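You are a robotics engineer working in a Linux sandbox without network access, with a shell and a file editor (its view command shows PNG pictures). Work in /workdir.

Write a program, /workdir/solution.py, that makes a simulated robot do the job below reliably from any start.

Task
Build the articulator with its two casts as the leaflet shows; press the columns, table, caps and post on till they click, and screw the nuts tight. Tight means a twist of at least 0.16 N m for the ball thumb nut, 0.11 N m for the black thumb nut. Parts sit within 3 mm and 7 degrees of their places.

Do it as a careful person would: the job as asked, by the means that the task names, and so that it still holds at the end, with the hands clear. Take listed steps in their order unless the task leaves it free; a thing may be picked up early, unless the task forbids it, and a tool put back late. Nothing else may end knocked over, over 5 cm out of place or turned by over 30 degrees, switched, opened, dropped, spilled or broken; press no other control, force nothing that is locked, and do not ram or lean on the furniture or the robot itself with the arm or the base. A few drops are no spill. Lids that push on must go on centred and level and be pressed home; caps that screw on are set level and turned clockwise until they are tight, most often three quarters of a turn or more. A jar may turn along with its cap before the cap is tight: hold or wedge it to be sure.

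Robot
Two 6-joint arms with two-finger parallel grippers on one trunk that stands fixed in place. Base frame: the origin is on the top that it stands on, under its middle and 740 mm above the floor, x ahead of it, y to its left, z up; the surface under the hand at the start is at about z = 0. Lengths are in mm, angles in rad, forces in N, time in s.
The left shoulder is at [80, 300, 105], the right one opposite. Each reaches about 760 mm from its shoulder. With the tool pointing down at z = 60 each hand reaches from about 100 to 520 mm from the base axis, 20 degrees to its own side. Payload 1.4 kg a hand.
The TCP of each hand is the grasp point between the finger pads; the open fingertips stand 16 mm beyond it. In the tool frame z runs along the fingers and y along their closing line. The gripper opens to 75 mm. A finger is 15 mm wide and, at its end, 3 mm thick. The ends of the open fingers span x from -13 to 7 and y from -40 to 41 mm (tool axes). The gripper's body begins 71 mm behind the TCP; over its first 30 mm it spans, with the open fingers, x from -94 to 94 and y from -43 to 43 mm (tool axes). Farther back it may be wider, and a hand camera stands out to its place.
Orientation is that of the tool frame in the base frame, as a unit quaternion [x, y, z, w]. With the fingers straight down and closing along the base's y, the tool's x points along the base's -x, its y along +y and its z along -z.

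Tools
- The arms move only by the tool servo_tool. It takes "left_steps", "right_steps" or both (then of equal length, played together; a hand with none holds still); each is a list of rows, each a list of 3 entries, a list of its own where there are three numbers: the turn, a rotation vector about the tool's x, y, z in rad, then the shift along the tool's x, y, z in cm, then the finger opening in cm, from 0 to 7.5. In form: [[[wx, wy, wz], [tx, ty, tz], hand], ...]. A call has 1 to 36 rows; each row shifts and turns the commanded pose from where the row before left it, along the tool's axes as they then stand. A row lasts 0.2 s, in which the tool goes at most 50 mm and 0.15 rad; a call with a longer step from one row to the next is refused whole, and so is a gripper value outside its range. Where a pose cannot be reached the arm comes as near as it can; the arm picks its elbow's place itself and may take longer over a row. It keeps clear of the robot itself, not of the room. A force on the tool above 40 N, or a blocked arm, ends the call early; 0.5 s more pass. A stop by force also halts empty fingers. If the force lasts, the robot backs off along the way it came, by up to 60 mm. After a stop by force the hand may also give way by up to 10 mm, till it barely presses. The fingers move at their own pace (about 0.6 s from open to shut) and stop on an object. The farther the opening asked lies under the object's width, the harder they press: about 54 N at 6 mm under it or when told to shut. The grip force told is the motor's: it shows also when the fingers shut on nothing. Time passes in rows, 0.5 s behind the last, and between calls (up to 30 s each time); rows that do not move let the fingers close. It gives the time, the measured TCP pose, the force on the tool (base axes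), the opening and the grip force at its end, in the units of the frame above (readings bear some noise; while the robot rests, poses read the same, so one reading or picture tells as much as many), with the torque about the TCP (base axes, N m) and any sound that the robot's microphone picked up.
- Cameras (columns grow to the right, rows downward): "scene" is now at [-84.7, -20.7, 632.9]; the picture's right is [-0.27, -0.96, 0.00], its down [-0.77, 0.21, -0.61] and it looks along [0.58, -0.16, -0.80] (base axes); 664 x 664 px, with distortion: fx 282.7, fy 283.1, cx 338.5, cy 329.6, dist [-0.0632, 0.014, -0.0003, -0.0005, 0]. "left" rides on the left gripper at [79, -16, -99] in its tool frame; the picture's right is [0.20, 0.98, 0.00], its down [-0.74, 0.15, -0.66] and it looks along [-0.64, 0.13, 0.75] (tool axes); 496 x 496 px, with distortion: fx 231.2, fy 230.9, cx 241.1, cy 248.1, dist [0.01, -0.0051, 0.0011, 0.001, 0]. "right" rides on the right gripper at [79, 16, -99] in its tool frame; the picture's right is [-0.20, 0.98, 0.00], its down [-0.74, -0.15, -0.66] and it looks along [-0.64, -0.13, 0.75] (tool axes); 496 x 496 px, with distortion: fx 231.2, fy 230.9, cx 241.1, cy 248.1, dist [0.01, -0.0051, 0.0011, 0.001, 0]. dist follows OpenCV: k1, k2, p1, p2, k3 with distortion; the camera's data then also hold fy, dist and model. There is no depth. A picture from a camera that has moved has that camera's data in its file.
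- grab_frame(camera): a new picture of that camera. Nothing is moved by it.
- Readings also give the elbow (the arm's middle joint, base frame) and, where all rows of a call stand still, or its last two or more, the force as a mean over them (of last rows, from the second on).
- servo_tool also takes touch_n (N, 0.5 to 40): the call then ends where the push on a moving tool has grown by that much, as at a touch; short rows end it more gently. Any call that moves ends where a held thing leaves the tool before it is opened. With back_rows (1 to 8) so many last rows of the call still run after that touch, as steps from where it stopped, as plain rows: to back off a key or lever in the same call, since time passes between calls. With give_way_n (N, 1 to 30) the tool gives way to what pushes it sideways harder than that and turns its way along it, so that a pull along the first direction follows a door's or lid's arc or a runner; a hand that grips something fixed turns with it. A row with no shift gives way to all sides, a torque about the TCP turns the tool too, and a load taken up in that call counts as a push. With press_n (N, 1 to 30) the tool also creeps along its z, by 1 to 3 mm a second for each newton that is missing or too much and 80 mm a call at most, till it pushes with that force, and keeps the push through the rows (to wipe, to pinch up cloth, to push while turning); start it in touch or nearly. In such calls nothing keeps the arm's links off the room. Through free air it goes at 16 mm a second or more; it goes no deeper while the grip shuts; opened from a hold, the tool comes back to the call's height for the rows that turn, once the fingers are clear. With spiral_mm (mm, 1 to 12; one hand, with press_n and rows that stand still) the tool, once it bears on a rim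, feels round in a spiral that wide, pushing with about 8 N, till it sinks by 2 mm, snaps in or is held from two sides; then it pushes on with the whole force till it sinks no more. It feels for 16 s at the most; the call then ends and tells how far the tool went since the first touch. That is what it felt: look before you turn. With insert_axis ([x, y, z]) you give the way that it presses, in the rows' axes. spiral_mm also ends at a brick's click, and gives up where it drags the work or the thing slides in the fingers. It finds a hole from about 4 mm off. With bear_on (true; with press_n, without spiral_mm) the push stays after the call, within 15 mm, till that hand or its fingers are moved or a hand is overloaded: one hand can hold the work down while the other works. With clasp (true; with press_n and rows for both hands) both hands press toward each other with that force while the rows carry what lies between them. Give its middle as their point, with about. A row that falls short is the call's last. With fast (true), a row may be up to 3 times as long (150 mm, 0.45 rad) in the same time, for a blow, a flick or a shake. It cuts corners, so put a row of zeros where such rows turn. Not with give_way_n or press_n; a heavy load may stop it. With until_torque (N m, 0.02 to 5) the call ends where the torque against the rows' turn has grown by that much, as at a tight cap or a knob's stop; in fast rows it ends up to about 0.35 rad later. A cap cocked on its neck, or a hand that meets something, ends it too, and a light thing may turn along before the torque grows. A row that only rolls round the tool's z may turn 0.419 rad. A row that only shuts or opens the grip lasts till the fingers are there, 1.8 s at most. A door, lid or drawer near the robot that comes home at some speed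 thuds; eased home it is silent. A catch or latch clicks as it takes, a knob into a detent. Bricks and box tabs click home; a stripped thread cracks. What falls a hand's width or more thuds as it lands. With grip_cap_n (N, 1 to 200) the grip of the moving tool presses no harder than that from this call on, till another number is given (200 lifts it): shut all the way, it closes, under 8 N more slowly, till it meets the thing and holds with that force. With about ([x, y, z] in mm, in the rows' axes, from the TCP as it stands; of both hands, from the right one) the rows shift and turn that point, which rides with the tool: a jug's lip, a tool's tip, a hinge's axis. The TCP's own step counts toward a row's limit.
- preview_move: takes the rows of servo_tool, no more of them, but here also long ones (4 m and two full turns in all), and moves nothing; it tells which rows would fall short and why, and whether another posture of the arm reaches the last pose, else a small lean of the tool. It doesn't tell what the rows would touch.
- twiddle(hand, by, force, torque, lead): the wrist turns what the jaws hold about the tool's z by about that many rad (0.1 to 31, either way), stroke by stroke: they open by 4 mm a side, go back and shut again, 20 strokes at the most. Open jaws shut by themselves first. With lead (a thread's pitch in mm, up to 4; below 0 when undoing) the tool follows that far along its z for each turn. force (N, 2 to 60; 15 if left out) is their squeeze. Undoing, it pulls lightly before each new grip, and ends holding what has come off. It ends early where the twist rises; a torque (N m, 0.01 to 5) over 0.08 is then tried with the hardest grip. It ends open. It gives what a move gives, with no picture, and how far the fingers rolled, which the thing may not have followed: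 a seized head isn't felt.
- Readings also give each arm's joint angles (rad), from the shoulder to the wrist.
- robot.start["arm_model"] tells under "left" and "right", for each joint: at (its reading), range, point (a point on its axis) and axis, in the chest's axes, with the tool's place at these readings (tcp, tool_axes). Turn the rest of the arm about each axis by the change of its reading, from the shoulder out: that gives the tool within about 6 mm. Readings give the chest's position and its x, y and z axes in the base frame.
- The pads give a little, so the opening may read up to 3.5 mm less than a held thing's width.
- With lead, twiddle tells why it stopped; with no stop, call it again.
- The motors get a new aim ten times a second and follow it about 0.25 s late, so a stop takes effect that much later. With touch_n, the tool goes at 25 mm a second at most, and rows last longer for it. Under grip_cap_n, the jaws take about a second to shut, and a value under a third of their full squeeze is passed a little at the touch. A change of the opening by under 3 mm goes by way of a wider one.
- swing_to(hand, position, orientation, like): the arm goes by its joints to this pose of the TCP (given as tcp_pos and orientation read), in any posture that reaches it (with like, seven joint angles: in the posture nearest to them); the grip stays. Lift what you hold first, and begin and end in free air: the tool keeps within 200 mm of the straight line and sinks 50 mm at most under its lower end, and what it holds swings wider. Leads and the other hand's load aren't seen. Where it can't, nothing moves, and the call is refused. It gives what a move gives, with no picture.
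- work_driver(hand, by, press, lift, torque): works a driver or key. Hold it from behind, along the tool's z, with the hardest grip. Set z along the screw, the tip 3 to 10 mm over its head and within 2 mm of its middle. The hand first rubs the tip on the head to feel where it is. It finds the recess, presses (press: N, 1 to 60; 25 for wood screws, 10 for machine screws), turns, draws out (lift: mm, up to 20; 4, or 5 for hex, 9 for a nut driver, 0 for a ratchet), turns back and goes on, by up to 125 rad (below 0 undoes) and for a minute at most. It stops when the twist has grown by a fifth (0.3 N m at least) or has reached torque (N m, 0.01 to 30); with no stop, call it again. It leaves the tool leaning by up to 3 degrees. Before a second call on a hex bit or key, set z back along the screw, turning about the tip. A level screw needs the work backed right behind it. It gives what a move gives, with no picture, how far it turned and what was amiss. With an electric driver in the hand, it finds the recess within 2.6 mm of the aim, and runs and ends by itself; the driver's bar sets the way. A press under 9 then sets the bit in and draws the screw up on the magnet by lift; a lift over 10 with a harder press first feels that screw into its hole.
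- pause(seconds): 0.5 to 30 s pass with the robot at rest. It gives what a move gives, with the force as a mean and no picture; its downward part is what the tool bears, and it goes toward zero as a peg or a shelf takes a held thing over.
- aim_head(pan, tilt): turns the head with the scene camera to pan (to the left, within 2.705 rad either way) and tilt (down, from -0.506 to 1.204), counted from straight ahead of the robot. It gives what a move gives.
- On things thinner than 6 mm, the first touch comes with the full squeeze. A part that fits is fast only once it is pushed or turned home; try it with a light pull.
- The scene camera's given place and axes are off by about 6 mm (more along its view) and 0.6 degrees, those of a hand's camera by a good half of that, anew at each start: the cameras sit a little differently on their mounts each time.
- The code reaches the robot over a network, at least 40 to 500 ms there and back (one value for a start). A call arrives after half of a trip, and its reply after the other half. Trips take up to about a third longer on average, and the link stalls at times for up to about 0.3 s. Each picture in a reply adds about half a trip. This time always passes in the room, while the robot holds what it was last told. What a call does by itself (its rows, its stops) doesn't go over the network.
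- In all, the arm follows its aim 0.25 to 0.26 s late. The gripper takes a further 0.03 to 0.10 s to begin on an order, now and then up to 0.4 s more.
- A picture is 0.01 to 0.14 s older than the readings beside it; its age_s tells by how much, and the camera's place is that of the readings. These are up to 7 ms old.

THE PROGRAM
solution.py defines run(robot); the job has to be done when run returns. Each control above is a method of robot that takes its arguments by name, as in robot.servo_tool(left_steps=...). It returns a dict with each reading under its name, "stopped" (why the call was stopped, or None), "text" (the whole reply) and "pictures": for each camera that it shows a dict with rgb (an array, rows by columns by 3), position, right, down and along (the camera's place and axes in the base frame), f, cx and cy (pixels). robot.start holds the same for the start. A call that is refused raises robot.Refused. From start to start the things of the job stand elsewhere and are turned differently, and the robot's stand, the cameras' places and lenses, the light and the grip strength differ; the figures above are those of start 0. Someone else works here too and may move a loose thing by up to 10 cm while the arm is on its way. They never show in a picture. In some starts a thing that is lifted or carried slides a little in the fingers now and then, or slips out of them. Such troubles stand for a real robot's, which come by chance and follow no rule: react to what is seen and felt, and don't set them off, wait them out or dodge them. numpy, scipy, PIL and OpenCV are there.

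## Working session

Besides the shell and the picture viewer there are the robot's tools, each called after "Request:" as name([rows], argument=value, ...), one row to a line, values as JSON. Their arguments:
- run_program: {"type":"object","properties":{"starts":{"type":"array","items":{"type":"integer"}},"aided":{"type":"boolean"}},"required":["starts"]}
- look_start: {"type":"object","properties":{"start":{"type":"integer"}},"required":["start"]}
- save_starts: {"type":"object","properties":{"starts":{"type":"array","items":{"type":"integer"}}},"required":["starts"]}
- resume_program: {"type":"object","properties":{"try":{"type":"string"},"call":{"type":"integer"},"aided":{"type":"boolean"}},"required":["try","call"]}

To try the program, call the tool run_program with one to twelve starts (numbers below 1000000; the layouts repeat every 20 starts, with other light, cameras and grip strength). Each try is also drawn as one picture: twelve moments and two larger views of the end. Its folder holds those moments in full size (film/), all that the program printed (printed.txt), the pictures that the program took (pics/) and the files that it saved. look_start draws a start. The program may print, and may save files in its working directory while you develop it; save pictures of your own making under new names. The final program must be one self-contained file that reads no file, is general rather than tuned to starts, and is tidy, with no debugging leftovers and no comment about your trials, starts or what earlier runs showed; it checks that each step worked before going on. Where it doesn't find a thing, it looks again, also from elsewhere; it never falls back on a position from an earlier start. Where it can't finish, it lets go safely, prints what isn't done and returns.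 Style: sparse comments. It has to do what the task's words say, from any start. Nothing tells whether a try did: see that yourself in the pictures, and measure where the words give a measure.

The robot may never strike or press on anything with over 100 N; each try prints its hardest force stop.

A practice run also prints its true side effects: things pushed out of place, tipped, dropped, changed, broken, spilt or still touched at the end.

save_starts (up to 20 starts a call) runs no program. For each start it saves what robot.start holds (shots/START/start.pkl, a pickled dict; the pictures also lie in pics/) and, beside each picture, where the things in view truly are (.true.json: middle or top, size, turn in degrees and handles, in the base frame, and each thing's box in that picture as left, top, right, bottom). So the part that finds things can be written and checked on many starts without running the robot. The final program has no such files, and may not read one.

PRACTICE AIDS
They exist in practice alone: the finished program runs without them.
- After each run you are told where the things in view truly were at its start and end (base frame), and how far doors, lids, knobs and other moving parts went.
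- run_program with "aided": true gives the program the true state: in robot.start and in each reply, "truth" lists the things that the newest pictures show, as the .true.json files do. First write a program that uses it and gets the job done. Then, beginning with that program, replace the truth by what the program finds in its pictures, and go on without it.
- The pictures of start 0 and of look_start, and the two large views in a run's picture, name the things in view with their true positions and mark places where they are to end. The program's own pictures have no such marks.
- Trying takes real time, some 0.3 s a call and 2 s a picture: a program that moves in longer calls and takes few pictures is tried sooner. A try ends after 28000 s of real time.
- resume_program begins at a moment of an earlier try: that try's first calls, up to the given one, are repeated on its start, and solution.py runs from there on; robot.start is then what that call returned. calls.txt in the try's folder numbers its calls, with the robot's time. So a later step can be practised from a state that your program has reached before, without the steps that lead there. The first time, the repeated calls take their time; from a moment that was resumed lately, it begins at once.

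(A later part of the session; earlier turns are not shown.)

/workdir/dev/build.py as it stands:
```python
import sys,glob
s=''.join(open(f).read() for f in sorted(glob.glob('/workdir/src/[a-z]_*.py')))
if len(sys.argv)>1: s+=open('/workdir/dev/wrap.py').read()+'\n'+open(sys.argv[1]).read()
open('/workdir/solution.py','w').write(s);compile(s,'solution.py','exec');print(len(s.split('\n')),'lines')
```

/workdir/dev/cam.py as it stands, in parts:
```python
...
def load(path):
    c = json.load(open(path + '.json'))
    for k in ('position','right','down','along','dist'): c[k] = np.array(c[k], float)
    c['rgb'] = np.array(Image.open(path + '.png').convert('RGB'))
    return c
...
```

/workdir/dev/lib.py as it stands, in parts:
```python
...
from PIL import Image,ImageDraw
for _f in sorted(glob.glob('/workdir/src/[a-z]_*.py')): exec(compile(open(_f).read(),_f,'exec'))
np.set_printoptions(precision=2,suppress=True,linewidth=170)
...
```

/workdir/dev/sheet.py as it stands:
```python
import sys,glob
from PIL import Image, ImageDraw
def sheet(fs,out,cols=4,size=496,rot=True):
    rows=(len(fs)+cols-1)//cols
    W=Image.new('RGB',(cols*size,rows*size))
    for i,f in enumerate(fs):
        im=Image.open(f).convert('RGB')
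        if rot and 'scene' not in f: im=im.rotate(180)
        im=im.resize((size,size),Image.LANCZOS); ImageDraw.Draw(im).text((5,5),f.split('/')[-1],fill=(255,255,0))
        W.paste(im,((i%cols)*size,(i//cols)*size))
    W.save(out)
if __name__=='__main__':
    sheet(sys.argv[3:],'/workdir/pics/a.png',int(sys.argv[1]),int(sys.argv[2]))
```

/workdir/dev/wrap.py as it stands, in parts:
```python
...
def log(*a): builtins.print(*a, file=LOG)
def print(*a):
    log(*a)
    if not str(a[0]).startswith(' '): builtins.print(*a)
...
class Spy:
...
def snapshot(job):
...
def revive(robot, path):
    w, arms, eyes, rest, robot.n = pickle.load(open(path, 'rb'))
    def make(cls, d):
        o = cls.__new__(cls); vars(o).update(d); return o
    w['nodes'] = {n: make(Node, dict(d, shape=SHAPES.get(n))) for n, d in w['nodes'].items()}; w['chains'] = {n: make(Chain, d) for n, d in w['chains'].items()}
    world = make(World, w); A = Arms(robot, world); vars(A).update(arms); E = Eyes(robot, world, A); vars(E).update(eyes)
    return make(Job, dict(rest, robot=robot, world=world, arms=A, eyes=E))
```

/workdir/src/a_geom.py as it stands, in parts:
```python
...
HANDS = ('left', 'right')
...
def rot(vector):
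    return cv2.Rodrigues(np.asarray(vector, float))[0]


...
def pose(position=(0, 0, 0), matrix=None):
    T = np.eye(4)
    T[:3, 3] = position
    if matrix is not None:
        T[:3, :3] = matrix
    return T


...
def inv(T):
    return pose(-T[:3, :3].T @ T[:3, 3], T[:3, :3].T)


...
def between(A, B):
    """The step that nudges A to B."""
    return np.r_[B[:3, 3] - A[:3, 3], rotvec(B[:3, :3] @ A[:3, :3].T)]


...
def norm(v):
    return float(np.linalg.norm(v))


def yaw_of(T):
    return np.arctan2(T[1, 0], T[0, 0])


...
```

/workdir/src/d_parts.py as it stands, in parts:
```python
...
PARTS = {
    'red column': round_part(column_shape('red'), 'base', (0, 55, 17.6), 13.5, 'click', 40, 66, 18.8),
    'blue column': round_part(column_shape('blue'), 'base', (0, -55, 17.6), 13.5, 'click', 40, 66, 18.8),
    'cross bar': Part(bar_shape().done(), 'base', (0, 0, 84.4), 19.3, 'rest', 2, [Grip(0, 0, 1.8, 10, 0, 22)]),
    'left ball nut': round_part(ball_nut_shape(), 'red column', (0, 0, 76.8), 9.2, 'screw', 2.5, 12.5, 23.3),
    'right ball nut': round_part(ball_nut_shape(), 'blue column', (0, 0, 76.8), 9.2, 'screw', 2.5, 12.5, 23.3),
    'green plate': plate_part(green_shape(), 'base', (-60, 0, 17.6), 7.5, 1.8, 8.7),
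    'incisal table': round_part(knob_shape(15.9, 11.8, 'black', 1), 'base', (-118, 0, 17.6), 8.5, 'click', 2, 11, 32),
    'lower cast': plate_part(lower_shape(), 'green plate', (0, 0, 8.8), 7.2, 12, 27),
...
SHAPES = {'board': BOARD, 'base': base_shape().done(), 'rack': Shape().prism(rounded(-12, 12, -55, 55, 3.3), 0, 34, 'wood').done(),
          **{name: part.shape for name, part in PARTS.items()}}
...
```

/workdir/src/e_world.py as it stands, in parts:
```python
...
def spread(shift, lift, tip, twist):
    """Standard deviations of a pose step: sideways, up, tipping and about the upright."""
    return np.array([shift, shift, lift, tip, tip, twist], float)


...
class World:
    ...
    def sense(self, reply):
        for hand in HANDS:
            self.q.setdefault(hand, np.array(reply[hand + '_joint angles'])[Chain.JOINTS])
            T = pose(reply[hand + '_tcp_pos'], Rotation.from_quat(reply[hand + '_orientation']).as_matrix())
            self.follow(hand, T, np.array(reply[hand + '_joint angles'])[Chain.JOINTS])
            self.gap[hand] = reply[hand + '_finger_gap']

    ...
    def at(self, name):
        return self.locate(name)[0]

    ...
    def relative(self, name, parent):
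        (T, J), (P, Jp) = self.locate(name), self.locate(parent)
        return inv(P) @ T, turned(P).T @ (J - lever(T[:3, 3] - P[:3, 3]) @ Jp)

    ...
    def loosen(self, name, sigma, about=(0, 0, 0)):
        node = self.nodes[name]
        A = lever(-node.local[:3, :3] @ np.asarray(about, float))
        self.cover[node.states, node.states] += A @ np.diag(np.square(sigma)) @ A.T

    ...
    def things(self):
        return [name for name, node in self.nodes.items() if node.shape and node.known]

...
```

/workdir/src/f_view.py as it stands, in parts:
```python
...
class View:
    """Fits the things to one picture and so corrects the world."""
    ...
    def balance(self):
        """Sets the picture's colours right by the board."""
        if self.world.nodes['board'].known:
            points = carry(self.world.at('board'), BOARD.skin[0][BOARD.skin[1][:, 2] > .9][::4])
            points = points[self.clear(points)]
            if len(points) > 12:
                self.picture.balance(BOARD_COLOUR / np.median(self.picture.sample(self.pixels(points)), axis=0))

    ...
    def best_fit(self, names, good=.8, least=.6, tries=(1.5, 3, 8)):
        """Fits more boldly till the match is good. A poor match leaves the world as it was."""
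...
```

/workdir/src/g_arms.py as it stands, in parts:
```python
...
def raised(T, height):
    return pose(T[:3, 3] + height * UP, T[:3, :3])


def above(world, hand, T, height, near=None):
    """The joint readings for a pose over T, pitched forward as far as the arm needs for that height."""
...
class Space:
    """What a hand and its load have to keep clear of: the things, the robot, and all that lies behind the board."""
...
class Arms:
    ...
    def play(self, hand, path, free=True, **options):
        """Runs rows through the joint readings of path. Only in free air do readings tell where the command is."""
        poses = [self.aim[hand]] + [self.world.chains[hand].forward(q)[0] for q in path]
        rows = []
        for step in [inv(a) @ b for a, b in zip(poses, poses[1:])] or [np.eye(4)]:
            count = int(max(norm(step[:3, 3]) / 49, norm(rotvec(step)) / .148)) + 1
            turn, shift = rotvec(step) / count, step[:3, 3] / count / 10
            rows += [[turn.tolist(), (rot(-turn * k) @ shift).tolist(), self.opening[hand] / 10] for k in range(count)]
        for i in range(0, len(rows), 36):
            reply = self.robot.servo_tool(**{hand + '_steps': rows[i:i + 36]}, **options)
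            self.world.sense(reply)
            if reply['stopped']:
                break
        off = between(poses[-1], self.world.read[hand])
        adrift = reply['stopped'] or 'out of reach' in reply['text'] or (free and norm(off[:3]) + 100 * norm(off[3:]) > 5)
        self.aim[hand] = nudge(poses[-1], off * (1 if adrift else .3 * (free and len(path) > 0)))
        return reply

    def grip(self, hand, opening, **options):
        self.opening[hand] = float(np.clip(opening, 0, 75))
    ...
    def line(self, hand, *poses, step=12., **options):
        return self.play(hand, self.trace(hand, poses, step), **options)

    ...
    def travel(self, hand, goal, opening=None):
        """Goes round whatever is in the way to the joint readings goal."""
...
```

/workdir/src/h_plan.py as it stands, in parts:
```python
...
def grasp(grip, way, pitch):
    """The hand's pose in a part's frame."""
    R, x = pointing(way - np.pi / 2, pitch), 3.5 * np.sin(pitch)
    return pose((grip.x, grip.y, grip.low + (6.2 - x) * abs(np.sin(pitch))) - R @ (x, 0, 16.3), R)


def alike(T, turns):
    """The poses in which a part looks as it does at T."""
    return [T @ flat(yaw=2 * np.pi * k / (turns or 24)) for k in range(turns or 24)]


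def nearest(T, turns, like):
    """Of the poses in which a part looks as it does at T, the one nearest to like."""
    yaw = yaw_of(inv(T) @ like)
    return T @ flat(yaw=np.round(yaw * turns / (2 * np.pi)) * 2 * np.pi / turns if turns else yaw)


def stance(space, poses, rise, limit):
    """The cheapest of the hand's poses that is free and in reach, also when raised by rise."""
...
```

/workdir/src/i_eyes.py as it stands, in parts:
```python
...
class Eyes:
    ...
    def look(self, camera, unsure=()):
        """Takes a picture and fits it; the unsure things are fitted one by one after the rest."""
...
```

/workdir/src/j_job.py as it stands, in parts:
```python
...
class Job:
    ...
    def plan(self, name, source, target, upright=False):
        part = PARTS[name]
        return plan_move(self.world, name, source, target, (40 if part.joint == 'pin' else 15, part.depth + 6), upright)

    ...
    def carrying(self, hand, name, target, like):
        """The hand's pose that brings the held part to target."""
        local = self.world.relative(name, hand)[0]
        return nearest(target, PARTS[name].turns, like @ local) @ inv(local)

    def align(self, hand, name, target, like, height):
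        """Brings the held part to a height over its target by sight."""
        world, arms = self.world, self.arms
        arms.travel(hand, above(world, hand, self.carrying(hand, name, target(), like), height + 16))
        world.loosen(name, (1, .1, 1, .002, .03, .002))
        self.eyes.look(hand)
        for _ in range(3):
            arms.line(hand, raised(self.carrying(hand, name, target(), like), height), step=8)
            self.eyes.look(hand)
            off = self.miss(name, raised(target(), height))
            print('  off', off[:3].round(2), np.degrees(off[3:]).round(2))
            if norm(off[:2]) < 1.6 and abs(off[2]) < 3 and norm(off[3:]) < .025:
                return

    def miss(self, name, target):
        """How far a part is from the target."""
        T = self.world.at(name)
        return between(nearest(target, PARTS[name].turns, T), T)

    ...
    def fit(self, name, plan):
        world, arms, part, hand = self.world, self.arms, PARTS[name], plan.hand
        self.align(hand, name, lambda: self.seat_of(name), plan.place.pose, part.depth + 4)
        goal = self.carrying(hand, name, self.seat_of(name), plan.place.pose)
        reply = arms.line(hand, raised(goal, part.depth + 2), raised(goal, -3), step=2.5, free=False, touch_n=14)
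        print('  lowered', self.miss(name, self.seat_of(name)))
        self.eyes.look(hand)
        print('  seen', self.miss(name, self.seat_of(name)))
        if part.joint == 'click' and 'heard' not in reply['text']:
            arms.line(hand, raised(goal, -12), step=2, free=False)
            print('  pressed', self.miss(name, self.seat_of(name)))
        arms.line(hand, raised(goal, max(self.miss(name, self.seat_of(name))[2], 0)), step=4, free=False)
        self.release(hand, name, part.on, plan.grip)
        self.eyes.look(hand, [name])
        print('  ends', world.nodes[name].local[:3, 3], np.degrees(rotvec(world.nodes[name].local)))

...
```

Request:
run_program(starts=[0,3])

```text
start 0: the program ran to its end; ended at 174 s after 83 calls; force stops 0; side effects: none; picture: runs/010_start0/film.png
truly, at the start (base frame, mm): cross bar middle [230.0, 55.0, 13.0], turned -90.0 degrees; green mounting plate middle [225.0, -200.0, 16.0], turned -90.0 degrees; yellow lower cast middle [230.0, -297.0, 28.0], turned -90.0 degrees; pink wax bite middle [327.0, 60.0, 14.0], turned -90.0 degrees; orange mounting plate middle [320.0, -240.0, 22.0], turned -90.0 degrees; upper frame middle [371.0, -360.0, 21.0], turned -90.0 degrees; yellow lock pin middle [415.0, -170.0, 37.0], turned -90.0 degrees; yellow lock pin middle [415.0, -210.0, 37.0], turned -90.0 degrees; incisal pin middle [415.0, -250.0, 73.0], turned -90.0 degrees; red column middle [420.0, 155.0, 51.0], turned -90.0 degrees; blue column middle [420.0, 220.0, 51.0], turned -90.0 degrees; ball thumb nut middle [360.0, 155.0, 24.0], turned -90.0 degrees; ball thumb nut middle [360.0, 220.0, 24.0], turned -90.0 degrees; incisal table middle [300.0, 155.0, 14.0], turned -90.0 degrees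; black thumb nut middle [405.0, -50.0, 15.0], turned -90.0 degrees; teal condyle cap middle [240.0, 160.0, 14.0], turned -90.0 degrees
truly, at the end (base frame, mm): cross bar middle [311.0, -85.0, 99.0], turned -90.0 degrees; green mounting plate middle [225.0, -200.0, 16.0], turned -90.0 degrees; yellow lower cast middle [230.0, -297.0, 28.0], turned -90.0 degrees; pink wax bite middle [327.0, 60.0, 14.0], turned -90.0 degrees; blue upper cast middle [230.0, -394.0, 32.0], turned -90.0 degrees; orange mounting plate middle [320.0, -240.0, 22.0], turned -90.0 degrees; upper frame middle [372.0, -360.0, 21.0], turned -90.0 degrees; yellow lock pin middle [415.0, -170.0, 37.0], turned -90.0 degrees; yellow lock pin middle [415.0, -210.0, 37.0], turned -90.0 degrees; incisal pin middle [415.0, -250.0, 73.0], turned -90.0 degrees; red column middle [310.0, -30.0, 69.0], turned -75.0 degrees; blue column middle [310.0, -140.0, 69.0], turned -135.0 degrees; ball thumb nut middle [310.0, -30.0, 126.0], turned -15.0 degrees; ball thumb nut middle [360.0, 220.0, 24.0], turned -90.0 degrees; incisal table middle [300.0, 155.0, 14.0], turned -90.0 degrees; black thumb nut middle [405.0, -50.0, 15.0], turned -90.0 degrees
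red column
blue column
cross bar
left ball nut

start 3: the program ran to its end; ended at 206 s after 97 calls; force stops 0; side effects: none; picture: runs/010_start3/film.png
truly, at the start (base frame, mm): cross bar middle [230.0, 55.0, 13.0], turned -90.0 degrees; green mounting plate middle [225.0, -200.0, 16.0], turned -90.0 degrees; yellow lower cast middle [230.0, -297.0, 28.0], turned -90.0 degrees; pink wax bite middle [327.0, 60.0, 14.0], turned -90.0 degrees; orange mounting plate middle [320.0, -240.0, 22.0], turned -90.0 degrees; upper frame middle [371.0, -360.0, 21.0], turned -90.0 degrees; yellow lock pin middle [415.0, -170.0, 37.0], turned -90.0 degrees; yellow lock pin middle [415.0, -210.0, 37.0], turned -90.0 degrees; incisal pin middle [415.0, -250.0, 73.0], turned -90.0 degrees; red column middle [420.0, 155.0, 51.0], turned -90.0 degrees; blue column middle [420.0, 220.0, 51.0], turned -90.0 degrees; ball thumb nut middle [360.0, 155.0, 24.0], turned -90.0 degrees; ball thumb nut middle [360.0, 220.0, 24.0], turned -90.0 degrees; incisal table middle [300.0, 155.0, 14.0], turned -90.0 degrees; black thumb nut middle [405.0, -50.0, 15.0], turned -90.0 degrees; teal condyle cap middle [240.0, 160.0, 14.0], turned -90.0 degrees
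truly, at the end (base frame, mm): cross bar middle [311.0, -86.0, 99.0], turned -90.0 degrees; green mounting plate middle [225.0, -200.0, 16.0], turned -90.0 degrees; yellow lower cast middle [230.0, -297.0, 28.0], turned -90.0 degrees; pink wax bite middle [327.0, 60.0, 14.0], turned -90.0 degrees; blue upper cast middle [230.0, -394.0, 32.0], turned -90.0 degrees; orange mounting plate middle [320.0, -240.0, 22.0], turned -90.0 degrees; upper frame middle [372.0, -360.0, 21.0], turned -90.0 degrees; yellow lock pin middle [415.0, -170.0, 37.0], turned -90.0 degrees; yellow lock pin middle [415.0, -210.0, 37.0], turned -90.0 degrees; incisal pin middle [415.0, -250.0, 73.0], turned -90.0 degrees; red column middle [310.0, -30.0, 69.0], turned -75.0 degrees; blue column middle [310.0, -140.0, 69.0], turned -150.0 degrees; ball thumb nut middle [310.0, -30.0, 126.0], turned 46.0 degrees; ball thumb nut middle [360.0, 220.0, 24.0], turned -90.0 degrees; incisal table middle [300.0, 155.0, 14.0], turned -90.0 degrees; black thumb nut middle [405.0, -50.0, 15.0], turned -90.0 degrees
red column
blue column
cross bar
left ball nut
```

```bash
cd /workdir; cat > dev/lg.sh <<'E'
#!/bin/bash
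# usage: lg.sh run [from-pattern] [to-pattern]
f=/workdir/runs/$1/log.txt
if [ -n "$2" ]; then sed -n "/^$2/,/^${3:-ZZZZ}/p" $f; else cat $f; fi | sed -E 's/  +/ /g; s/\[ /[/g; s/ \]/]/g; s/, /,/g; s/\[-?0\.0? -?0\.0? -?0\.0?\]/0/g' | cut -c1-${W:-260}
E
chmod +x dev/lg.sh; dev/lg.sh 010_start0 "red col" | grep -E "^ |^[a-z]|touch|heard|LOOK" ; echo; dev/lg.sh 010_start3 "red col" | grep -E "^ |^[a-z]|touch|heard"
```

```text
red column
7 LOOK left 2.5s all 0.91 {'red column': [0.91,218.5,0.75,0.98]}
9 LOOK left 1.3s all 0.90 {}
14 LOOK left 1.6s all 0.92 {'red column': [0.9,216.1,0.65,0.65]}
16 LOOK left 1.2s all 0.90 {'red column': [0.9,213.5,0.65,0.64]}
 off [0.62 2.22 0.73] [0.42 -0.32 0.]
18 LOOK left 0.7s all 0.91 {'red column': [0.88,213.55,0.66,0.64]}
 off [0.8 1.5 0.03] [0.33 -0.32 0.]
20 LOOK left 0.7s all 0.91 {'red column': [0.89,213.57,0.65,0.64]}
 off [1.03 0.77 0.48] [0.23 -0.43 0.]
21 t46 l=9rows [4.6 -1. 20.2] 0 g0 touch_n=14 -> [300.8,-51.5,86.7] F [4.0,-5.9,9.0] M [0.32,0.35,-0.05] gap 17.6 54.2 heard: snap
 lowered [-0.45 0.56 0.81 0. -0. 0.]
22 LOOK left 1.4s all 0.91 {'red column': [0.88,213.61,0.59,0.64]}
 seen [0.04 0.45 1.51 0. -0. 0.]
26 LOOK left 1.7s all 0.91 {'red column': [0.92,238.2,0.81,0.97]}
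 ends [-0.06 55.68 19.54] [0.02 -0.1 15.04]
blue column
28 LOOK left 0.7s all 0.86 {'blue column': [0.96,283.81,0.93,0.98]}
30 LOOK left 0.5s all 0.89 {}
35 LOOK left 1.4s all 0.93 {'red column': [0.43,194.46,0.8,0.4],'blue column': [0.98,241.05,0.93,0.66]}
37 LOOK left 1.3s all 0.93 {'red column': [0.48,181.8,0.66,0.34],'blue column': [0.98,240.86,0.93,0.66]}
 off [1.87 1.61 -1.9] [0.68 0.11 -0.]
39 LOOK left 1.4s all 0.93 {'red column': [0.48,177.94,0.65,0.34],'blue column': [0.98,240.8,0.94,0.66]}
 off [1.08 0.95 -1.37] [0.61 0.09 -0.]
40 t90 l=9rows [10.6 -1.2 16.9] 0 g0 touch_n=14 -> [292.8,-157.9,96.3] F [3.2,-6.6,8.3] M [0.41,0.41,-0.04] gap 17.8 54.0 heard: snap
 lowered [0.06 0.22 0.52 -0. -0. 0.]
41 LOOK left 1.3s all 0.92 {'red column': [0.37,175.18,0.51,0.31],'blue column': [0.93,240.84,0.93,0.66]}
 seen [0.15 0.04 1.22 0. -0. 0.]
45 LOOK left 1.6s all 0.93 {'red column': [0.29,129.61,0.63,0.24],'blue column': [0.9,303.69,0.95,0.98]}
 ends [0.16 -54.98 18.8] [-0.04 0.02 -45.37]
cross bar
48 LOOK right 2.1s all 0.84 {'cross bar': [0.82,619.16,1.0,1.0]}
50 LOOK right 0.7s all 0.88 {}
55 LOOK right 1.5s all 0.86 {'red column': [0.96,25.51,0.09,0.14],'cross bar': [0.96,522.49,0.96,0.73]}
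57 LOOK right 1.2s all 0.86 {'cross bar': [0.96,520.3,0.95,0.72]}
 off [-0.27 0.33 -0.52] [-0.01 0.5 0.09]
58 t133 r=11rows [4.1 -0.3 26.] 0 g0 touch_n=14 -> [311.5,-85.9,111.8] F [-4.1,-3.9,-1.5] M [0.09,-0.03,0.02] gap 21.3 53.8 stopped in row 11 (right hand): the force on the tool changed by as much as was asked; the commanded pose now lies on the row's line,as 
 lowered [-0.49 0.59 1.45 0.01 -0. 0.]
59 LOOK right 1.2s all 0.87 {'cross bar': [0.96,492.21,0.95,0.68]}
 seen [0.31 -0.62 1.5 0. 0. -0.]
63 LOOK right 1.5s all 0.87 {'cross bar': [0.96,550.68,0.99,0.81]}
 ends [0.64 -0.55 85.9] [0.15 -1.7 0.1]
left ball nut
66 LOOK left 1.1s all 0.93 {'left ball nut': [0.88,226.34,0.75,0.85]}
68 LOOK left 0.8s all 0.94 {}
73 LOOK left 1.7s all 0.95 {'right ball nut': [1.0,8.41,0.09,0.07],'left ball nut': [0.91,219.13,0.74,0.62]}
75 LOOK left 1.3s all 0.95 {'left ball nut': [0.9,219.15,0.75,0.62]}
 off [-2.49 4.36 -1.64] [1.67 0.71 0.02]
77 LOOK left 1.3s all 0.95 {'left ball nut': [0.87,219.19,0.75,0.62]}
 off [-1.21 -0.22 -1.33] [0.07 0.32 0.]
78 t169 l=7rows [-1. 1.2 15.4] 0 g0 touch_n=14 -> [301.6,-48.3,133.9] F [-1.1,1.5,-0.8] M [0.17,0.15,0.01] gap 22.4 53.7 stopped in row 7 (left hand): the force on the tool changed by as much as was asked; the commanded pose now lies on the row's line,as far a
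 lowered [-1.14 -1.1 6.1 -0.02 0. 0.]
79 LOOK left 1.3s all 0.94 {'left ball nut': [0.83,219.29,0.76,0.62]}
 seen [-0.05 -0.33 6.72 -0.02 -0. 0.]
83 LOOK left 1.6s all 0.94 {'left ball nut': [0.88,229.61,0.73,0.84]}
 ends [0.15 -0.48 83.75] [-0.33 0.21 59.79]

red column
 off [-1.1 1.23 -1.91] [0.39 -0.02 0.]
 off [0.44 -0.35 0.16] [-0.01 -0.21 0.]
19 t46 l=9rows [1.5 -0. 20.9] 0 g0 touch_n=14 -> [316.1,-15.2,84.0] F [4.8,-6.3,8.2] M [0.14,0.02,-0.05] gap 17.7 52.0 heard: snap
 lowered [0.29 0.94 0.92 0. -0.01 0.]
 seen [0.22 0.49 1.64 -0. -0. -0.]
 ends [0.32 55.5 18.89] [0.11 -0.13 15.4]
blue column
 off [-0.99 2.52 -3.95] [0.75 0.67 0.]
 off [-0.44 1.99 -1.76] [0.21 0.29 0.]
 off [0.33 0.54 0.25] [-0.06 0.1 -0.]
40 t92 l=9rows [8.2 -1.1 19.3] 0 g0 touch_n=14 -> [312.8,-121.5,81.3] F [3.4,-7.3,7.9] M [0.21,0.18,0.03] gap 17.9 52.0 heard: snap
 lowered [-0.03 -0.03 1.03 -0. -0. 0.]
 seen [0.1 -0.07 1.39 -0. 0. -0.]
 ends [0.27 -55.08 18.23] [0.49 1.26 -60.49]
cross bar
 off [-0.5 0.04 -0.62] [0.25 0.48 0.13]
58 t131 r=11rows [2.9 -0.2 25.9] 0 g0 touch_n=14 -> [313.8,-91.1,111.9] F [2.2,4.3,11.3] M [-0.19,0.15,0.0] gap 21.1 51.8
 lowered [-0.32 -0.91 0.55 0. 0. 0.]
 seen [0.51 -0.61 1.4 0.01 0. 0.]
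 ends [0.71 -0.57 85.94] [0.13 -1.3 0.18]
left ball nut
 off [-0.15 0.13 0.49] [-0.3 0.26 -0.]
 off [1.46 -0.12 0.25] [0.4 0.08 -0.]
92 t201 r=7rows [0.9 0. 16.] 0 g0 touch_n=14 -> [312.5,-32.1,130.7] F [-4.4,-3.8,-3.3] M [0.03,0.05,-0.02] gap 22.5 52.1 stopped in row 6 (right hand): the force on the tool changed by as much as was asked; the commanded pose now lies on the row's line,as far 
 lowered [0.04 0.26 6.71 0.01 0. -0.]
 seen [0.17 0.01 6.88 0.01 0. -0.]
 ends [0.07 0.04 84.66] [-0.31 0.08 119.89]
```

```bash
cd /workdir && grep -h "stopped in" runs/010_start0/log.txt | head -1; W=200 dev/lg.sh 010_start3 "blue col" "cross"; cat > /tmp/q.py <<'E'
import sys;sys.path.insert(0,'/workdir/dev')
from lib import *
def calls(run):
    f=open(f'/workdir/runs/{run}/calls.pkl','rb');out=[]
    while True:
        try: out.append(pickle.load(f))
        except EOFError: return out
for run in ['010_start3']:
  L=calls(run);st=L[0]
  def rd(r,h): return pose(r[h+'_tcp_pos'],Rotation.from_quat(r[h+'_orientation']).as_matrix())
  cmd={h:rd(st,h) for h in HANDS}
  for i,(n,k,r) in enumerate(L[1:46],1):
    if n!='servo_tool': continue
    h='left' if 'left_steps' in k else 'right'
    for w,t,g in k[h+'_steps']: cmd[h]=cmd[h]@pose(np.array(t)*10,rot(w))
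    e=between(cmd[h],rd(r,h));print(i,h[0],len(k[h+'_steps']),e[:3],np.degrees(e[3:]),r['stopped'])
    if r['stopped']: cmd[h]=rd(r,h)
E
python3 /tmp/q.py
```

```text
58 t133  r=11rows [ 4.1 -0.3 26. ] [0. 0. 0.] g0 touch_n=14 -> [311.5, -85.9, 111.8] F [-4.1, -3.9, -1.5] M [0.09, -0.03, 0.02] gap 21.3 53.8 stopped in row 11 (right hand): the force on the tool changed by as much as was asked; the commanded pose now lies on the row's line, as far along as the tool got
blue column
25 t66 l=11rows [65.6 259.3 11.5] [-0.31 -0.2 -1.] g33 -> [415.2,224.6,118.1] F [5.7,-1.3,2.4] M [0.0,0.04,0.0] gap 32.7 0.0
26 LOOK left 0.7s all 0.87 {'blue column': [0.97,287.29,0.93,0.98]}
27 t68 l=5rows [18.9 -2.4 50.7] 0 g33 -> [414.6,224.0,65.9] F [1.1,-0.6,2.0] M [-0.01,0.09,-0.04] gap 32.7 0.2
28 LOOK left 0.6s all 0.88 {}
29 t70 l=2rows [1.4 -0.3 5.5] 0 g33 -> [415.3,224.0,60.2] F [0.2,1.1,2.3] M [-0.03,0.08,-0.01] gap 32.7 0.0
30 t71 l=1rows 0 0 g0 -> [415.6,224.6,58.9] F [2.8,-0.6,1.4] M [0.0,0.09,0.03] gap 17.9 52.1
31 t72 l=2rows [-4.6 1.2 -13.6] 0 g0 -> [415.7,225.0,71.9] F [-0.4,-0.1,-2.9] M [-0.04,-0.02,0.01] gap 17.9 52.0
32 t80 l=26rows [-1.5 -344.9 5.5] [0.8 0.13 0.64] g0 -> [315.0,-121.1,115.2] F [-6.7,10.1,-4.2] M [-0.03,-0.06,0.07] gap 17.9 51.2
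33 LOOK left 1.4s all 0.95 {'blue column': [0.91,243.37,0.96,0.65]}
34 t83 l=3rows [6.7 -0.7 15.8] [-0.01 -0.04 0.] g0 -> [313.4,-119.8,95.0] F [5.1,-8.6,2.0] M [0.08,0.06,0.0] gap 17.9 52.0
35 LOOK left 1.4s all 0.95 {'blue column': [0.95,243.33,0.95,0.65]}
 off [-0.99 2.52 -3.95] [0.75 0.67 0.]
36 t86 l=1rows [-1.4 -0.5 -1.7] [0. -0.01 0.] g0 -> [313.4,-119.6,96.9] F [3.9,-6.4,0.6] M [0.06,0.01,0.03] gap 17.9 52.3
37 LOOK left 1.2s all 0.95 {'blue column': [0.97,243.34,0.95,0.65]}
 off [-0.44 1.99 -1.76] [0.21 0.29 0.]
38 t88 l=1rows [-0.5 -0.3 -0.] 0 g0 -> [314.0,-121.0,98.4] F [-3.0,5.6,-3.1] M [0.02,0.02,0.01] gap 17.9 51.8
39 LOOK left 1.3s all 0.95 {'blue column': [0.96,243.26,0.95,0.65]}
 off [0.33 0.54 0.25] [-0.06 0.1 -0.]
40 t92 l=9rows [8.2 -1.1 19.3] 0 g0 touch_n=14 -> [312.8,-121.5,81.3] F [3.4,-7.3,7.9] M [0.21,0.18,0.03] gap 17.9 52.0 heard: snap
 lowered [-0.03 -0.03 1.03 -0. -0. 0.]
41 LOOK left 1.3s all 0.95 {'blue column': [0.9,243.26,0.96,0.65]}
 seen [0.1 -0.07 1.39 -0. 0. -0.]
42 t95 l=1rows [-1.4 -0.2 -3.6] 0 g0 -> [312.6,-121.9,81.9] F [-0.9,2.9,-2.0] M [0.05,0.11,0.01] gap 17.9 52.3
43 t96 l=1rows 0 0 g27 -> [313.1,-122.1,82.4] F [-1.4,4.5,-1.7] M [-0.02,0.01,-0.01] gap 26.6 0.1
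44 t98 l=7rows [-21.7 2.4 -50.6] [-0. -0.01 -0.] g27 -> [314.8,-122.3,138.2] F [-4.5,7.2,-4.3] M [-0.05,-0.03,0.0] gap 26.6 0.1
45 LOOK left 1.5s all 0.95 {'blue column': [0.89,294.48,0.94,0.94]}
 ends [0.27 -55.08 18.23] [0.49 1.26 -60.49]
SNAP 45
cross bar
1 l 4 [ 1.31  0.54 -0.39] [ 0.21 -0.15 -0.04] None
2 r 4 [ 1.13  0.22 -0.82] [-0.08 -0.12 -0.07] None
3 l 4 [-0.34  0.39 -0.08] [0.11 0.26 0.16] None
4 r 5 [-0.69  0.87  0.09] [-0.3   0.32 -0.23] None
6 l 26 [-0.23  1.2   0.53] [ 0.34 -0.36  0.4 ] None
8 l 5 [-0.69 -0.59  0.88] [0.   0.06 0.05] None
10 l 2 [-1.34 -0.38  0.29] [-0.2   0.23 -0.04] None
11 l 1 [-0.24 -0.48 -0.11] [-0.03  0.08 -0.11] None
12 l 2 [ 0.02 -0.31 -1.81] [0.1  0.13 0.07] None
13 l 8 [-0.5   0.67 -0.51] [-0.14  0.24 -0.64] None
15 l 2 [-0.52  1.3  -1.74] [ 0.25 -0.03 -0.45] None
17 l 1 [-0.13  0.33 -1.08] [ 0.19 -0.11 -0.46] None
19 l 9 [-0.22  1.4   2.96] [ 0.17 -0.28 -0.44] None
21 l 2 [ 0.24  1.24 -0.51] [-0.03 -0.41 -0.41] None
22 l 1 [1.04 1.14 0.29] [ 0.08 -0.2  -0.11] None
23 l 7 [-0.1   0.04 -2.3 ] [ 0.36  0.35 -0.41] None
25 l 11 [-0.78 -0.13 -1.46] [-0.08  0.56 -0.29] None
27 l 5 [-1.5  -0.28  0.5 ] [-0.18  0.38 -0.25] None
29 l 2 [-1.38 -0.17  0.43] [ 0.02  0.37 -0.07] None
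30 l 1 [-1.08  0.43 -0.87] [-0.1   0.25 -0.1 ] None
31 l 2 [-0.52  0.2  -2.28] [-0.11  0.21 -0.15] None
32 l 26 [-0.93  0.58  0.94] [ 0.12 -0.06  0.11] None
34 l 3 [-1.89  1.64 -2.08] [0.71 0.58 0.2 ] None
36 l 1 [-1.75  2.65 -2.24] [0.52 0.46 0.08] None
38 l 1 [-1.11  1.8  -0.98] [0.46 0.41 0.13] None
40 l 9 [-1.73  1.74  2.9 ] [0.24 0.24 0.14] None
42 l 1 [-1.57  1.34 -0.38] [0.03 0.13 0.01] None
43 l 1 [-1.07  1.14  0.12] [0.02 0.16 0.16] None
44 l 7 [-0.39  0.07  0.8 ] [-0.26  0.03 -0.07] None
```

```bash
cd /workdir && python3 - <<'E'
s=open('src/g_arms.py').read()
old=s[s.index("        off = between(poses[-1]"):s.index("        return reply\n\n    def grip")]
new='''        self.aim[hand] = self.world.read[hand] if free or reply['stopped'] or 'out of reach' in reply['text'] else poses[-1]
'''
s=s.replace(old,new)
s=s.replace("Only in free air do readings tell where the command is.","In free air the next move starts from the readings.")
open('src/g_arms.py','w').write(s)
s=open('src/j_job.py').read()
old=s[s.index("    def align(self"):s.index("    def miss(self")]
new='''    def align(self, hand, name, target, like, height):
        """Brings the held part down to a height over its target by sight. Coming from above keeps the friction the same."""
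        world, arms = self.world, self.arms
        arms.travel(hand, above(world, hand, self.carrying(hand, name, target(), like), height + 12))
        world.loosen(name, (1, .1, 1, .002, .03, .002))
        self.eyes.look(hand)
        for again in range(3):
            goal = self.carrying(hand, name, target(), like)
            arms.line(hand, *[raised(goal, height + 6)] * bool(again), raised(goal, height), step=6)
            self.eyes.look(hand)
            off = self.miss(name, raised(target(), height))
            print('  off', off[:3].round(2), np.degrees(off[3:]).round(2))
            if norm(off[:2]) < 3.5 and off[2] > -4 and norm(off[3:]) < .04:
                return

'''
s=s.replace(old,new)
s=s.replace("plan.place.pose, part.depth + 4)","plan.place.pose, part.depth + 7)").replace("raised(goal, part.depth + 2), raised(goal, -3)","raised(goal, part.depth + 2), raised(goal, -3)")
s=s.replace("(40 if part.joint == 'pin' else 15, part.depth + 6)","(42 if part.joint == 'pin' else 15, part.depth + 8)")
open('src/j_job.py','w').write(s)
s=open('src/d_parts.py').read()
s=s.replace("(0, 55, 17.6), 13.5","(0, 55, 18.3), 13").replace("(0, -55, 17.6), 13.5","(0, -55, 18.3), 13").replace("(0, 0, 84.4), 19.3","(0, 0, 85.8), 18.3").replace("(0, 0, 76.8), 9.2","(0, 0, 77.7), 8.3")
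s=s.replace("(-60, 0, 17.6)","(-60, 0, 18)").replace("(-118, 0, 17.6)","(-118, 0, 18)")
open('src/d_parts.py','w').write(s)
E
ls runs/010_start3/snap; cat > dev/m3.py <<'E'
def run(robot):
    robot = Spy(robot)
    try:
        job = revive(robot, '/workdir/runs/010_start3/snap/0097.pkl'); w, A, E = job.world, job.arms, job.eyes
        h, n = 'right', 'left ball nut'
        G = grasp(PARTS[n].grips[0], np.pi / 2, 0)
        st = stance(Space(w, h, 32, alone=True), [T @ G for T in alike(w.at(n), 0)], 10, 9)
        goal = lambda: nearest(w.at(n), 0, st.pose @ inv(G)) @ G
        A.travel(h, above(w, h, goal(), 36), 34)
        A.line(h, raised(goal(), 5)); E.look(h); A.line(h, goal(), step=3)
        for i in range(3):
            r = robot.twiddle(hand=h, by=6.28, force=15, torque=.2, lead=1.0); w.sense(r); A.aim[h] = w.read[h]
            log(r['text'])
            w.loosen(n, spread(.2, 3, .005, 0)); E.look(h, [n]); print('  nut', w.nodes[n].local[:3, 3], 'hand in nut', (inv(w.at(n)) @ w.at(h))[:3, 3], 'base', w.relative('base', 'board')[0][:3, 3], np.degrees(yaw_of(w.relative('base', 'board')[0])))
        snapshot(job)
    except Exception:
        print(traceback.format_exc())
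E
python3 dev/build.py dev/m3.py; (top -b -d 15 -n 20 | grep -A4 "PID" > /tmp/top.txt &)
```

```text
0005.pkl
0024.pkl
0045.pkl
0063.pkl
0097.pkl
1500 lines
```

Request:
resume_program(try="010_start3", call=97)

```text
start 3: the program ran to its end; ended at 228 s after 10 calls; force stops 0; side effects: ar column0 is still touched; picture: runs/011_start3/film.png
truly, at the start (base frame, mm): cross bar middle [230.0, 55.0, 13.0], turned -90.0 degrees; green mounting plate middle [225.0, -200.0, 16.0], turned -90.0 degrees; yellow lower cast middle [230.0, -297.0, 28.0], turned -90.0 degrees; pink wax bite middle [327.0, 60.0, 14.0], turned -90.0 degrees; orange mounting plate middle [320.0, -240.0, 22.0], turned -90.0 degrees; upper frame middle [371.0, -360.0, 21.0], turned -90.0 degrees; yellow lock pin middle [415.0, -170.0, 37.0], turned -90.0 degrees; yellow lock pin middle [415.0, -210.0, 37.0], turned -90.0 degrees; incisal pin middle [415.0, -250.0, 73.0], turned -90.0 degrees; red column middle [420.0, 155.0, 51.0], turned -90.0 degrees; blue column middle [420.0, 220.0, 51.0], turned -90.0 degrees; ball thumb nut middle [360.0, 155.0, 24.0], turned -90.0 degrees; ball thumb nut middle [360.0, 220.0, 24.0], turned -90.0 degrees; incisal table middle [300.0, 155.0, 14.0], turned -90.0 degrees; black thumb nut middle [405.0, -50.0, 15.0], turned -90.0 degrees; teal condyle cap middle [240.0, 160.0, 14.0], turned -90.0 degrees
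truly, at the end (base frame, mm): cross bar middle [311.0, -86.0, 99.0], turned -90.0 degrees; green mounting plate middle [225.0, -200.0, 16.0], turned -90.0 degrees; yellow lower cast middle [230.0, -297.0, 28.0], turned -90.0 degrees; pink wax bite middle [327.0, 60.0, 14.0], turned -90.0 degrees; blue upper cast middle [230.0, -394.0, 32.0], turned -90.0 degrees; orange mounting plate middle [320.0, -240.0, 22.0], turned -90.0 degrees; upper frame middle [372.0, -360.0, 21.0], turned -90.0 degrees; yellow lock pin middle [415.0, -170.0, 37.0], turned -90.0 degrees; yellow lock pin middle [415.0, -210.0, 37.0], turned -90.0 degrees; incisal pin middle [415.0, -250.0, 73.0], turned -90.0 degrees; red column middle [311.0, -30.0, 69.0], turned -74.0 degrees; blue column middle [310.0, -140.0, 69.0], turned -150.0 degrees; ball thumb nut middle [356.0, -23.0, 24.0], turned 123.0 degrees; ball thumb nut middle [360.0, 220.0, 24.0], turned -90.0 degrees; incisal table middle [300.0, 155.0, 14.0], turned -90.0 degrees; black thumb nut middle [405.0, -50.0, 15.0], turned -90.0 degrees
```

```bash
cd /workdir; W=520 dev/lg.sh 011_start3 | grep -vE "^(left|right|chest|head|time)"; head -30 /tmp/top.txt | cut -c1-90; python3 dev/sheet.py 4 500 runs/011_start3/ov/*.jpg
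```

```text
98 t212 r=24rows [-2.8 -60.1 -1.8] [-0.06 0.02 -2.88] g34 -> [316.7,-33.2,175.5] F [-1.7,-2.7,-2.6] M [0.02,-0.02,-0.04] gap 33.5 0.0
99 t213 r=4rows [-2. 3.6 37.5] [-0.11 0.01 -0.02] g34 -> [315.8,-34.0,139.2] F [-1.0,-0.6,1.1] M [-0.02,0.05,-0.03] gap 33.5 0.0
100 LOOK right 1.2s all 0.83 {'left ball nut': [0.25,275.23,0.18,0.82]}
101 t216 r=3rows [-1.3 -0.7 6.5] [-0. -0.01 0.] g34 -> [314.8,-32.7,132.3] F [0.1,0.5,1.9] M [-0.04,0.02,-0.03] gap 33.5 0.0
102 t220 twiddle hand=right by=6.28 force=15 torque=0.2 lead=1.0 -> [314.4,-32.8,132.1] F [2.4,4.5,2.2] M [-0.03,0.02,0.01] gap 0.3 39.9 fingers rolled: 0.0 strokes: 0 stopped: the jaws are shut,and hold nothing
fingers rolled: 0.0
strokes: 0
stopped: the jaws are shut,and hold nothing
103 LOOK right 1.8s all 0.87 {'left ball nut': [0.5,151.04,0.09,0.46]}
 nut [0.12 -0.13 84.32] hand in nut [0.56 0.21 18.12] base [4.68 0.03 -0.05] -0.04337409616794609
104 t224 twiddle hand=right by=6.28 force=15 torque=0.2 lead=1.0 -> [314.4,-32.9,132.1] F [2.1,3.8,1.9] M [-0.05,0.03,0.03] gap 0.3 39.9 fingers rolled: 0.0 strokes: 0 stopped: the jaws are shut,and hold nothing
fingers rolled: 0.0
strokes: 0
stopped: the jaws are shut,and hold nothing
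105 LOOK right 1.3s all 0.87 {'left ball nut': [0.53,150.37,0.09,0.46]}
 nut [0.1 -0.12 84.34] hand in nut [0.58 0.27 18.11] base [4.68 0.04 -0.05] -0.04813198260144137
106 t228 twiddle hand=right by=6.28 force=15 torque=0.2 lead=1.0 -> [314.3,-32.9,132.1] F [1.6,2.9,2.1] M [-0.04,0.0,-0.03] gap 0.3 39.9 fingers rolled: 0.0 strokes: 0 stopped: the jaws are shut,and hold nothing
fingers rolled: 0.0
strokes: 0
stopped: the jaws are shut,and hold nothing
107 LOOK right 1.1s all 0.87 {'left ball nut': [0.48,150.6,0.09,0.48]}
 nut [0.09 -0.11 84.35] hand in nut [0.57 0.3 18.12] base [4.68 0.05 -0.04] -0.052294989633337945
SNAP 107
  PID USER      PR  NI    VIRT    RES    SHR S  %CPU  %MEM     TIME+ COMMAND
  442 root      20   0   34924  18232   5628 S   4.9   0.4   0:53.41 python3.13
    1 root      10 -10   67476  13124  10056 S   0.0   0.3   0:31.28 process_a+
    2 root      20   0       0      0      0 S   0.0   0.0   0:00.00 kthreadd
    3 root      20   0       0      0      0 S   0.0   0.0   0:00.00 pool_work+
--
  PID USER      PR  NI    VIRT    RES    SHR S  %CPU  %MEM     TIME+ COMMAND
  442 root      20   0   34924  18232   5628 S   0.9   0.4   0:53.54 python3.13
    1 root      10 -10   67476  13124  10056 S   0.3   0.3   0:31.32 process_a+
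 2399 root      20   0       0      0      0 I   0.3   0.0   0:05.28 kdamond.0
   15 root      20   0       0      0      0 I   0.1   0.0   0:01.40 rcu_preem+
--
  PID USER      PR  NI    VIRT    RES    SHR S  %CPU  %MEM     TIME+ COMMAND
  442 root      20   0   34924  18232   5628 S   0.9   0.4   0:53.67 python3.13
    1 root      10 -10   67476  13124  10056 S   0.3   0.3   0:31.36 process_a+
 2399 root      20   0       0      0      0 I   0.3   0.0   0:05.32 kdamond.0
 2824 agent     20   0    8452   5748   3476 R   0.1   0.1   0:00.02 top
--
  PID USER      PR  NI    VIRT    RES    SHR S  %CPU  %MEM     TIME+ COMMAND
  442 root      20   0   34924  18232   5628 S   0.7   0.4   0:53.78 python3.13
    1 root      10 -10   67476  13124  10056 S   0.3   0.3   0:31.41 process_a+
 2399 root      20   0       0      0      0 I   0.3   0.0   0:05.36 kdamond.0
    2 root      20   0       0      0      0 S   0.0   0.0   0:00.00 kthreadd
--
  PID USER      PR  NI    VIRT    RES    SHR S  %CPU  %MEM     TIME+ COMMAND
  442 root      20   0   34924  18232   5628 S   0.6   0.4   0:53.87 python3.13
 2399 root      20   0       0      0      0 I   0.2   0.0   0:05.39 kdamond.0
    1 root      10 -10   67476  13124  10056 S   0.1   0.3   0:31.43 process_a+
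    2 root      20   0       0      0      0 S   0.0   0.0   0:00.00 kthreadd
--
```

View /workdir/pics/a.png

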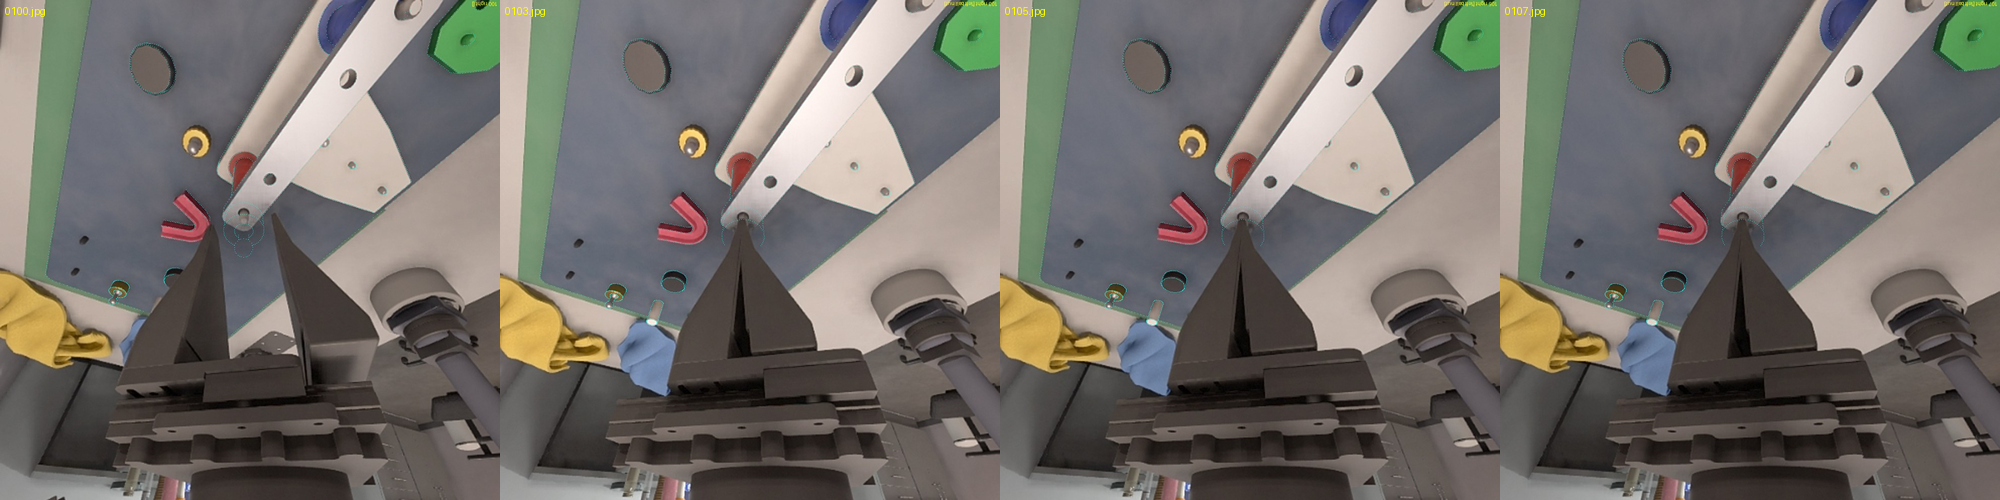

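```bash
cd /workdir && cat >> dev/lib.py <<'E'
def calls(run):
    f=open(f'/workdir/runs/{run}/calls.pkl','rb');out=[]
    while True:
        try: out.append(pickle.load(f))
        except EOFError: return out
def make(cls,d):
    o=cls.__new__(cls);vars(o).update(d);return o
def snapworld(run,n):
    w,arms,eyes,rest,k=pickle.load(open(f'/workdir/runs/{run}/snap/{n:04d}.pkl','rb'))
    w['nodes']={n:make(Node,dict(d,shape=SHAPES.get(n))) for n,d in w['nodes'].items()};w['chains']={n:make(Chain,d) for n,d in w['chains'].items()}
    return make(World,w)
E
cat > /tmp/q.py <<'E'
import sys;sys.path.insert(0,'/workdir/dev')
from lib import *
import cProfile,pstats
L=calls('010_start3');w=snapworld('010_start3',45)
def go():
  for i in range(46,64):
    n,k,r=L[i]
    if n=='grab_frame':
        c=k['camera'];v=View(w,c,r['pictures'][c]);m=v.best_fit([x for x in w.things() if x!='cross bar']);v.balance();v.best_fit(['cross bar'])
    else: w.sense(r)
go();w=snapworld('010_start3',45)
cProfile.run('go()','/tmp/p');pstats.Stats('/tmp/p').sort_stats('cumtime').print_stats(28)
E
python3 /tmp/q.py | cut -c1-130 | sed 's/\/workdir\/src\///; s/\/usr.*packages//' | grep -v "^$"
```

```text
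Tue Dec 22 01:07:55 2026    /tmp/p
         6112549 function calls (6101859 primitive calls) in 18.665 seconds
   Ordered by: cumulative time
   List reduced from 267 to 28 due to restriction <28>
   ncalls  tottime  percall  cumtime  percall filename:lineno(function)
        1    0.000    0.000   18.670   18.670 {built-in method builtins.exec}
        1    0.003    0.003   18.670   18.670 <string>:1(<module>)
        1    0.006    0.006   18.667   18.667 /tmp/q.py:5(go)
       12    0.002    0.000   17.820    1.485 f_view.py:158(best_fit)
       28    0.115    0.004   17.810    0.636 f_view.py:130(fit)
15282/4592    0.356    0.000    9.627    0.002 e_world.py:79(locate)
      850    0.231    0.000    8.379    0.010 f_view.py:112(measure)
     1177    0.048    0.000    7.691    0.007 e_world.py:98(relative)
     2824    0.105    0.000    6.424    0.002 b_arm.py:48(weight)
    18766    0.096    0.000    5.680    0.000 {built-in method builtins.sum}
       42    0.509    0.012    5.667    0.135 f_view.py:80(search)
    59304    0.531    0.000    4.765    0.000 b_arm.py:53(<genexpr>)
       46    0.077    0.002    3.402    0.074 f_view.py:52(visible)
     1415    0.047    0.000    3.337    0.002 e_world.py:71(slack)
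       58    0.132    0.002    2.872    0.050 f_view.py:38(clear)
     2238    0.005    0.000    2.217    0.001 e_world.py:76(at)
     4299    0.743    0.000    2.162    0.001 b_arm.py:15(forward)
    11867    0.073    0.000    1.807    0.000 a_geom.py:71(turned)
       66    0.253    0.004    1.290    0.020 c_cam.py:67(edge_score)
     1177    0.131    0.000    1.209    0.001 f_view.py:73(edges)
      850    0.323    0.000    1.033    0.001 c_cam.py:87(find_edges)
     1504    0.121    0.000    0.986    0.001 f_view.py:66(motion)
     1450    0.352    0.000    0.947    0.001 a_geom.py:223(hides)
```

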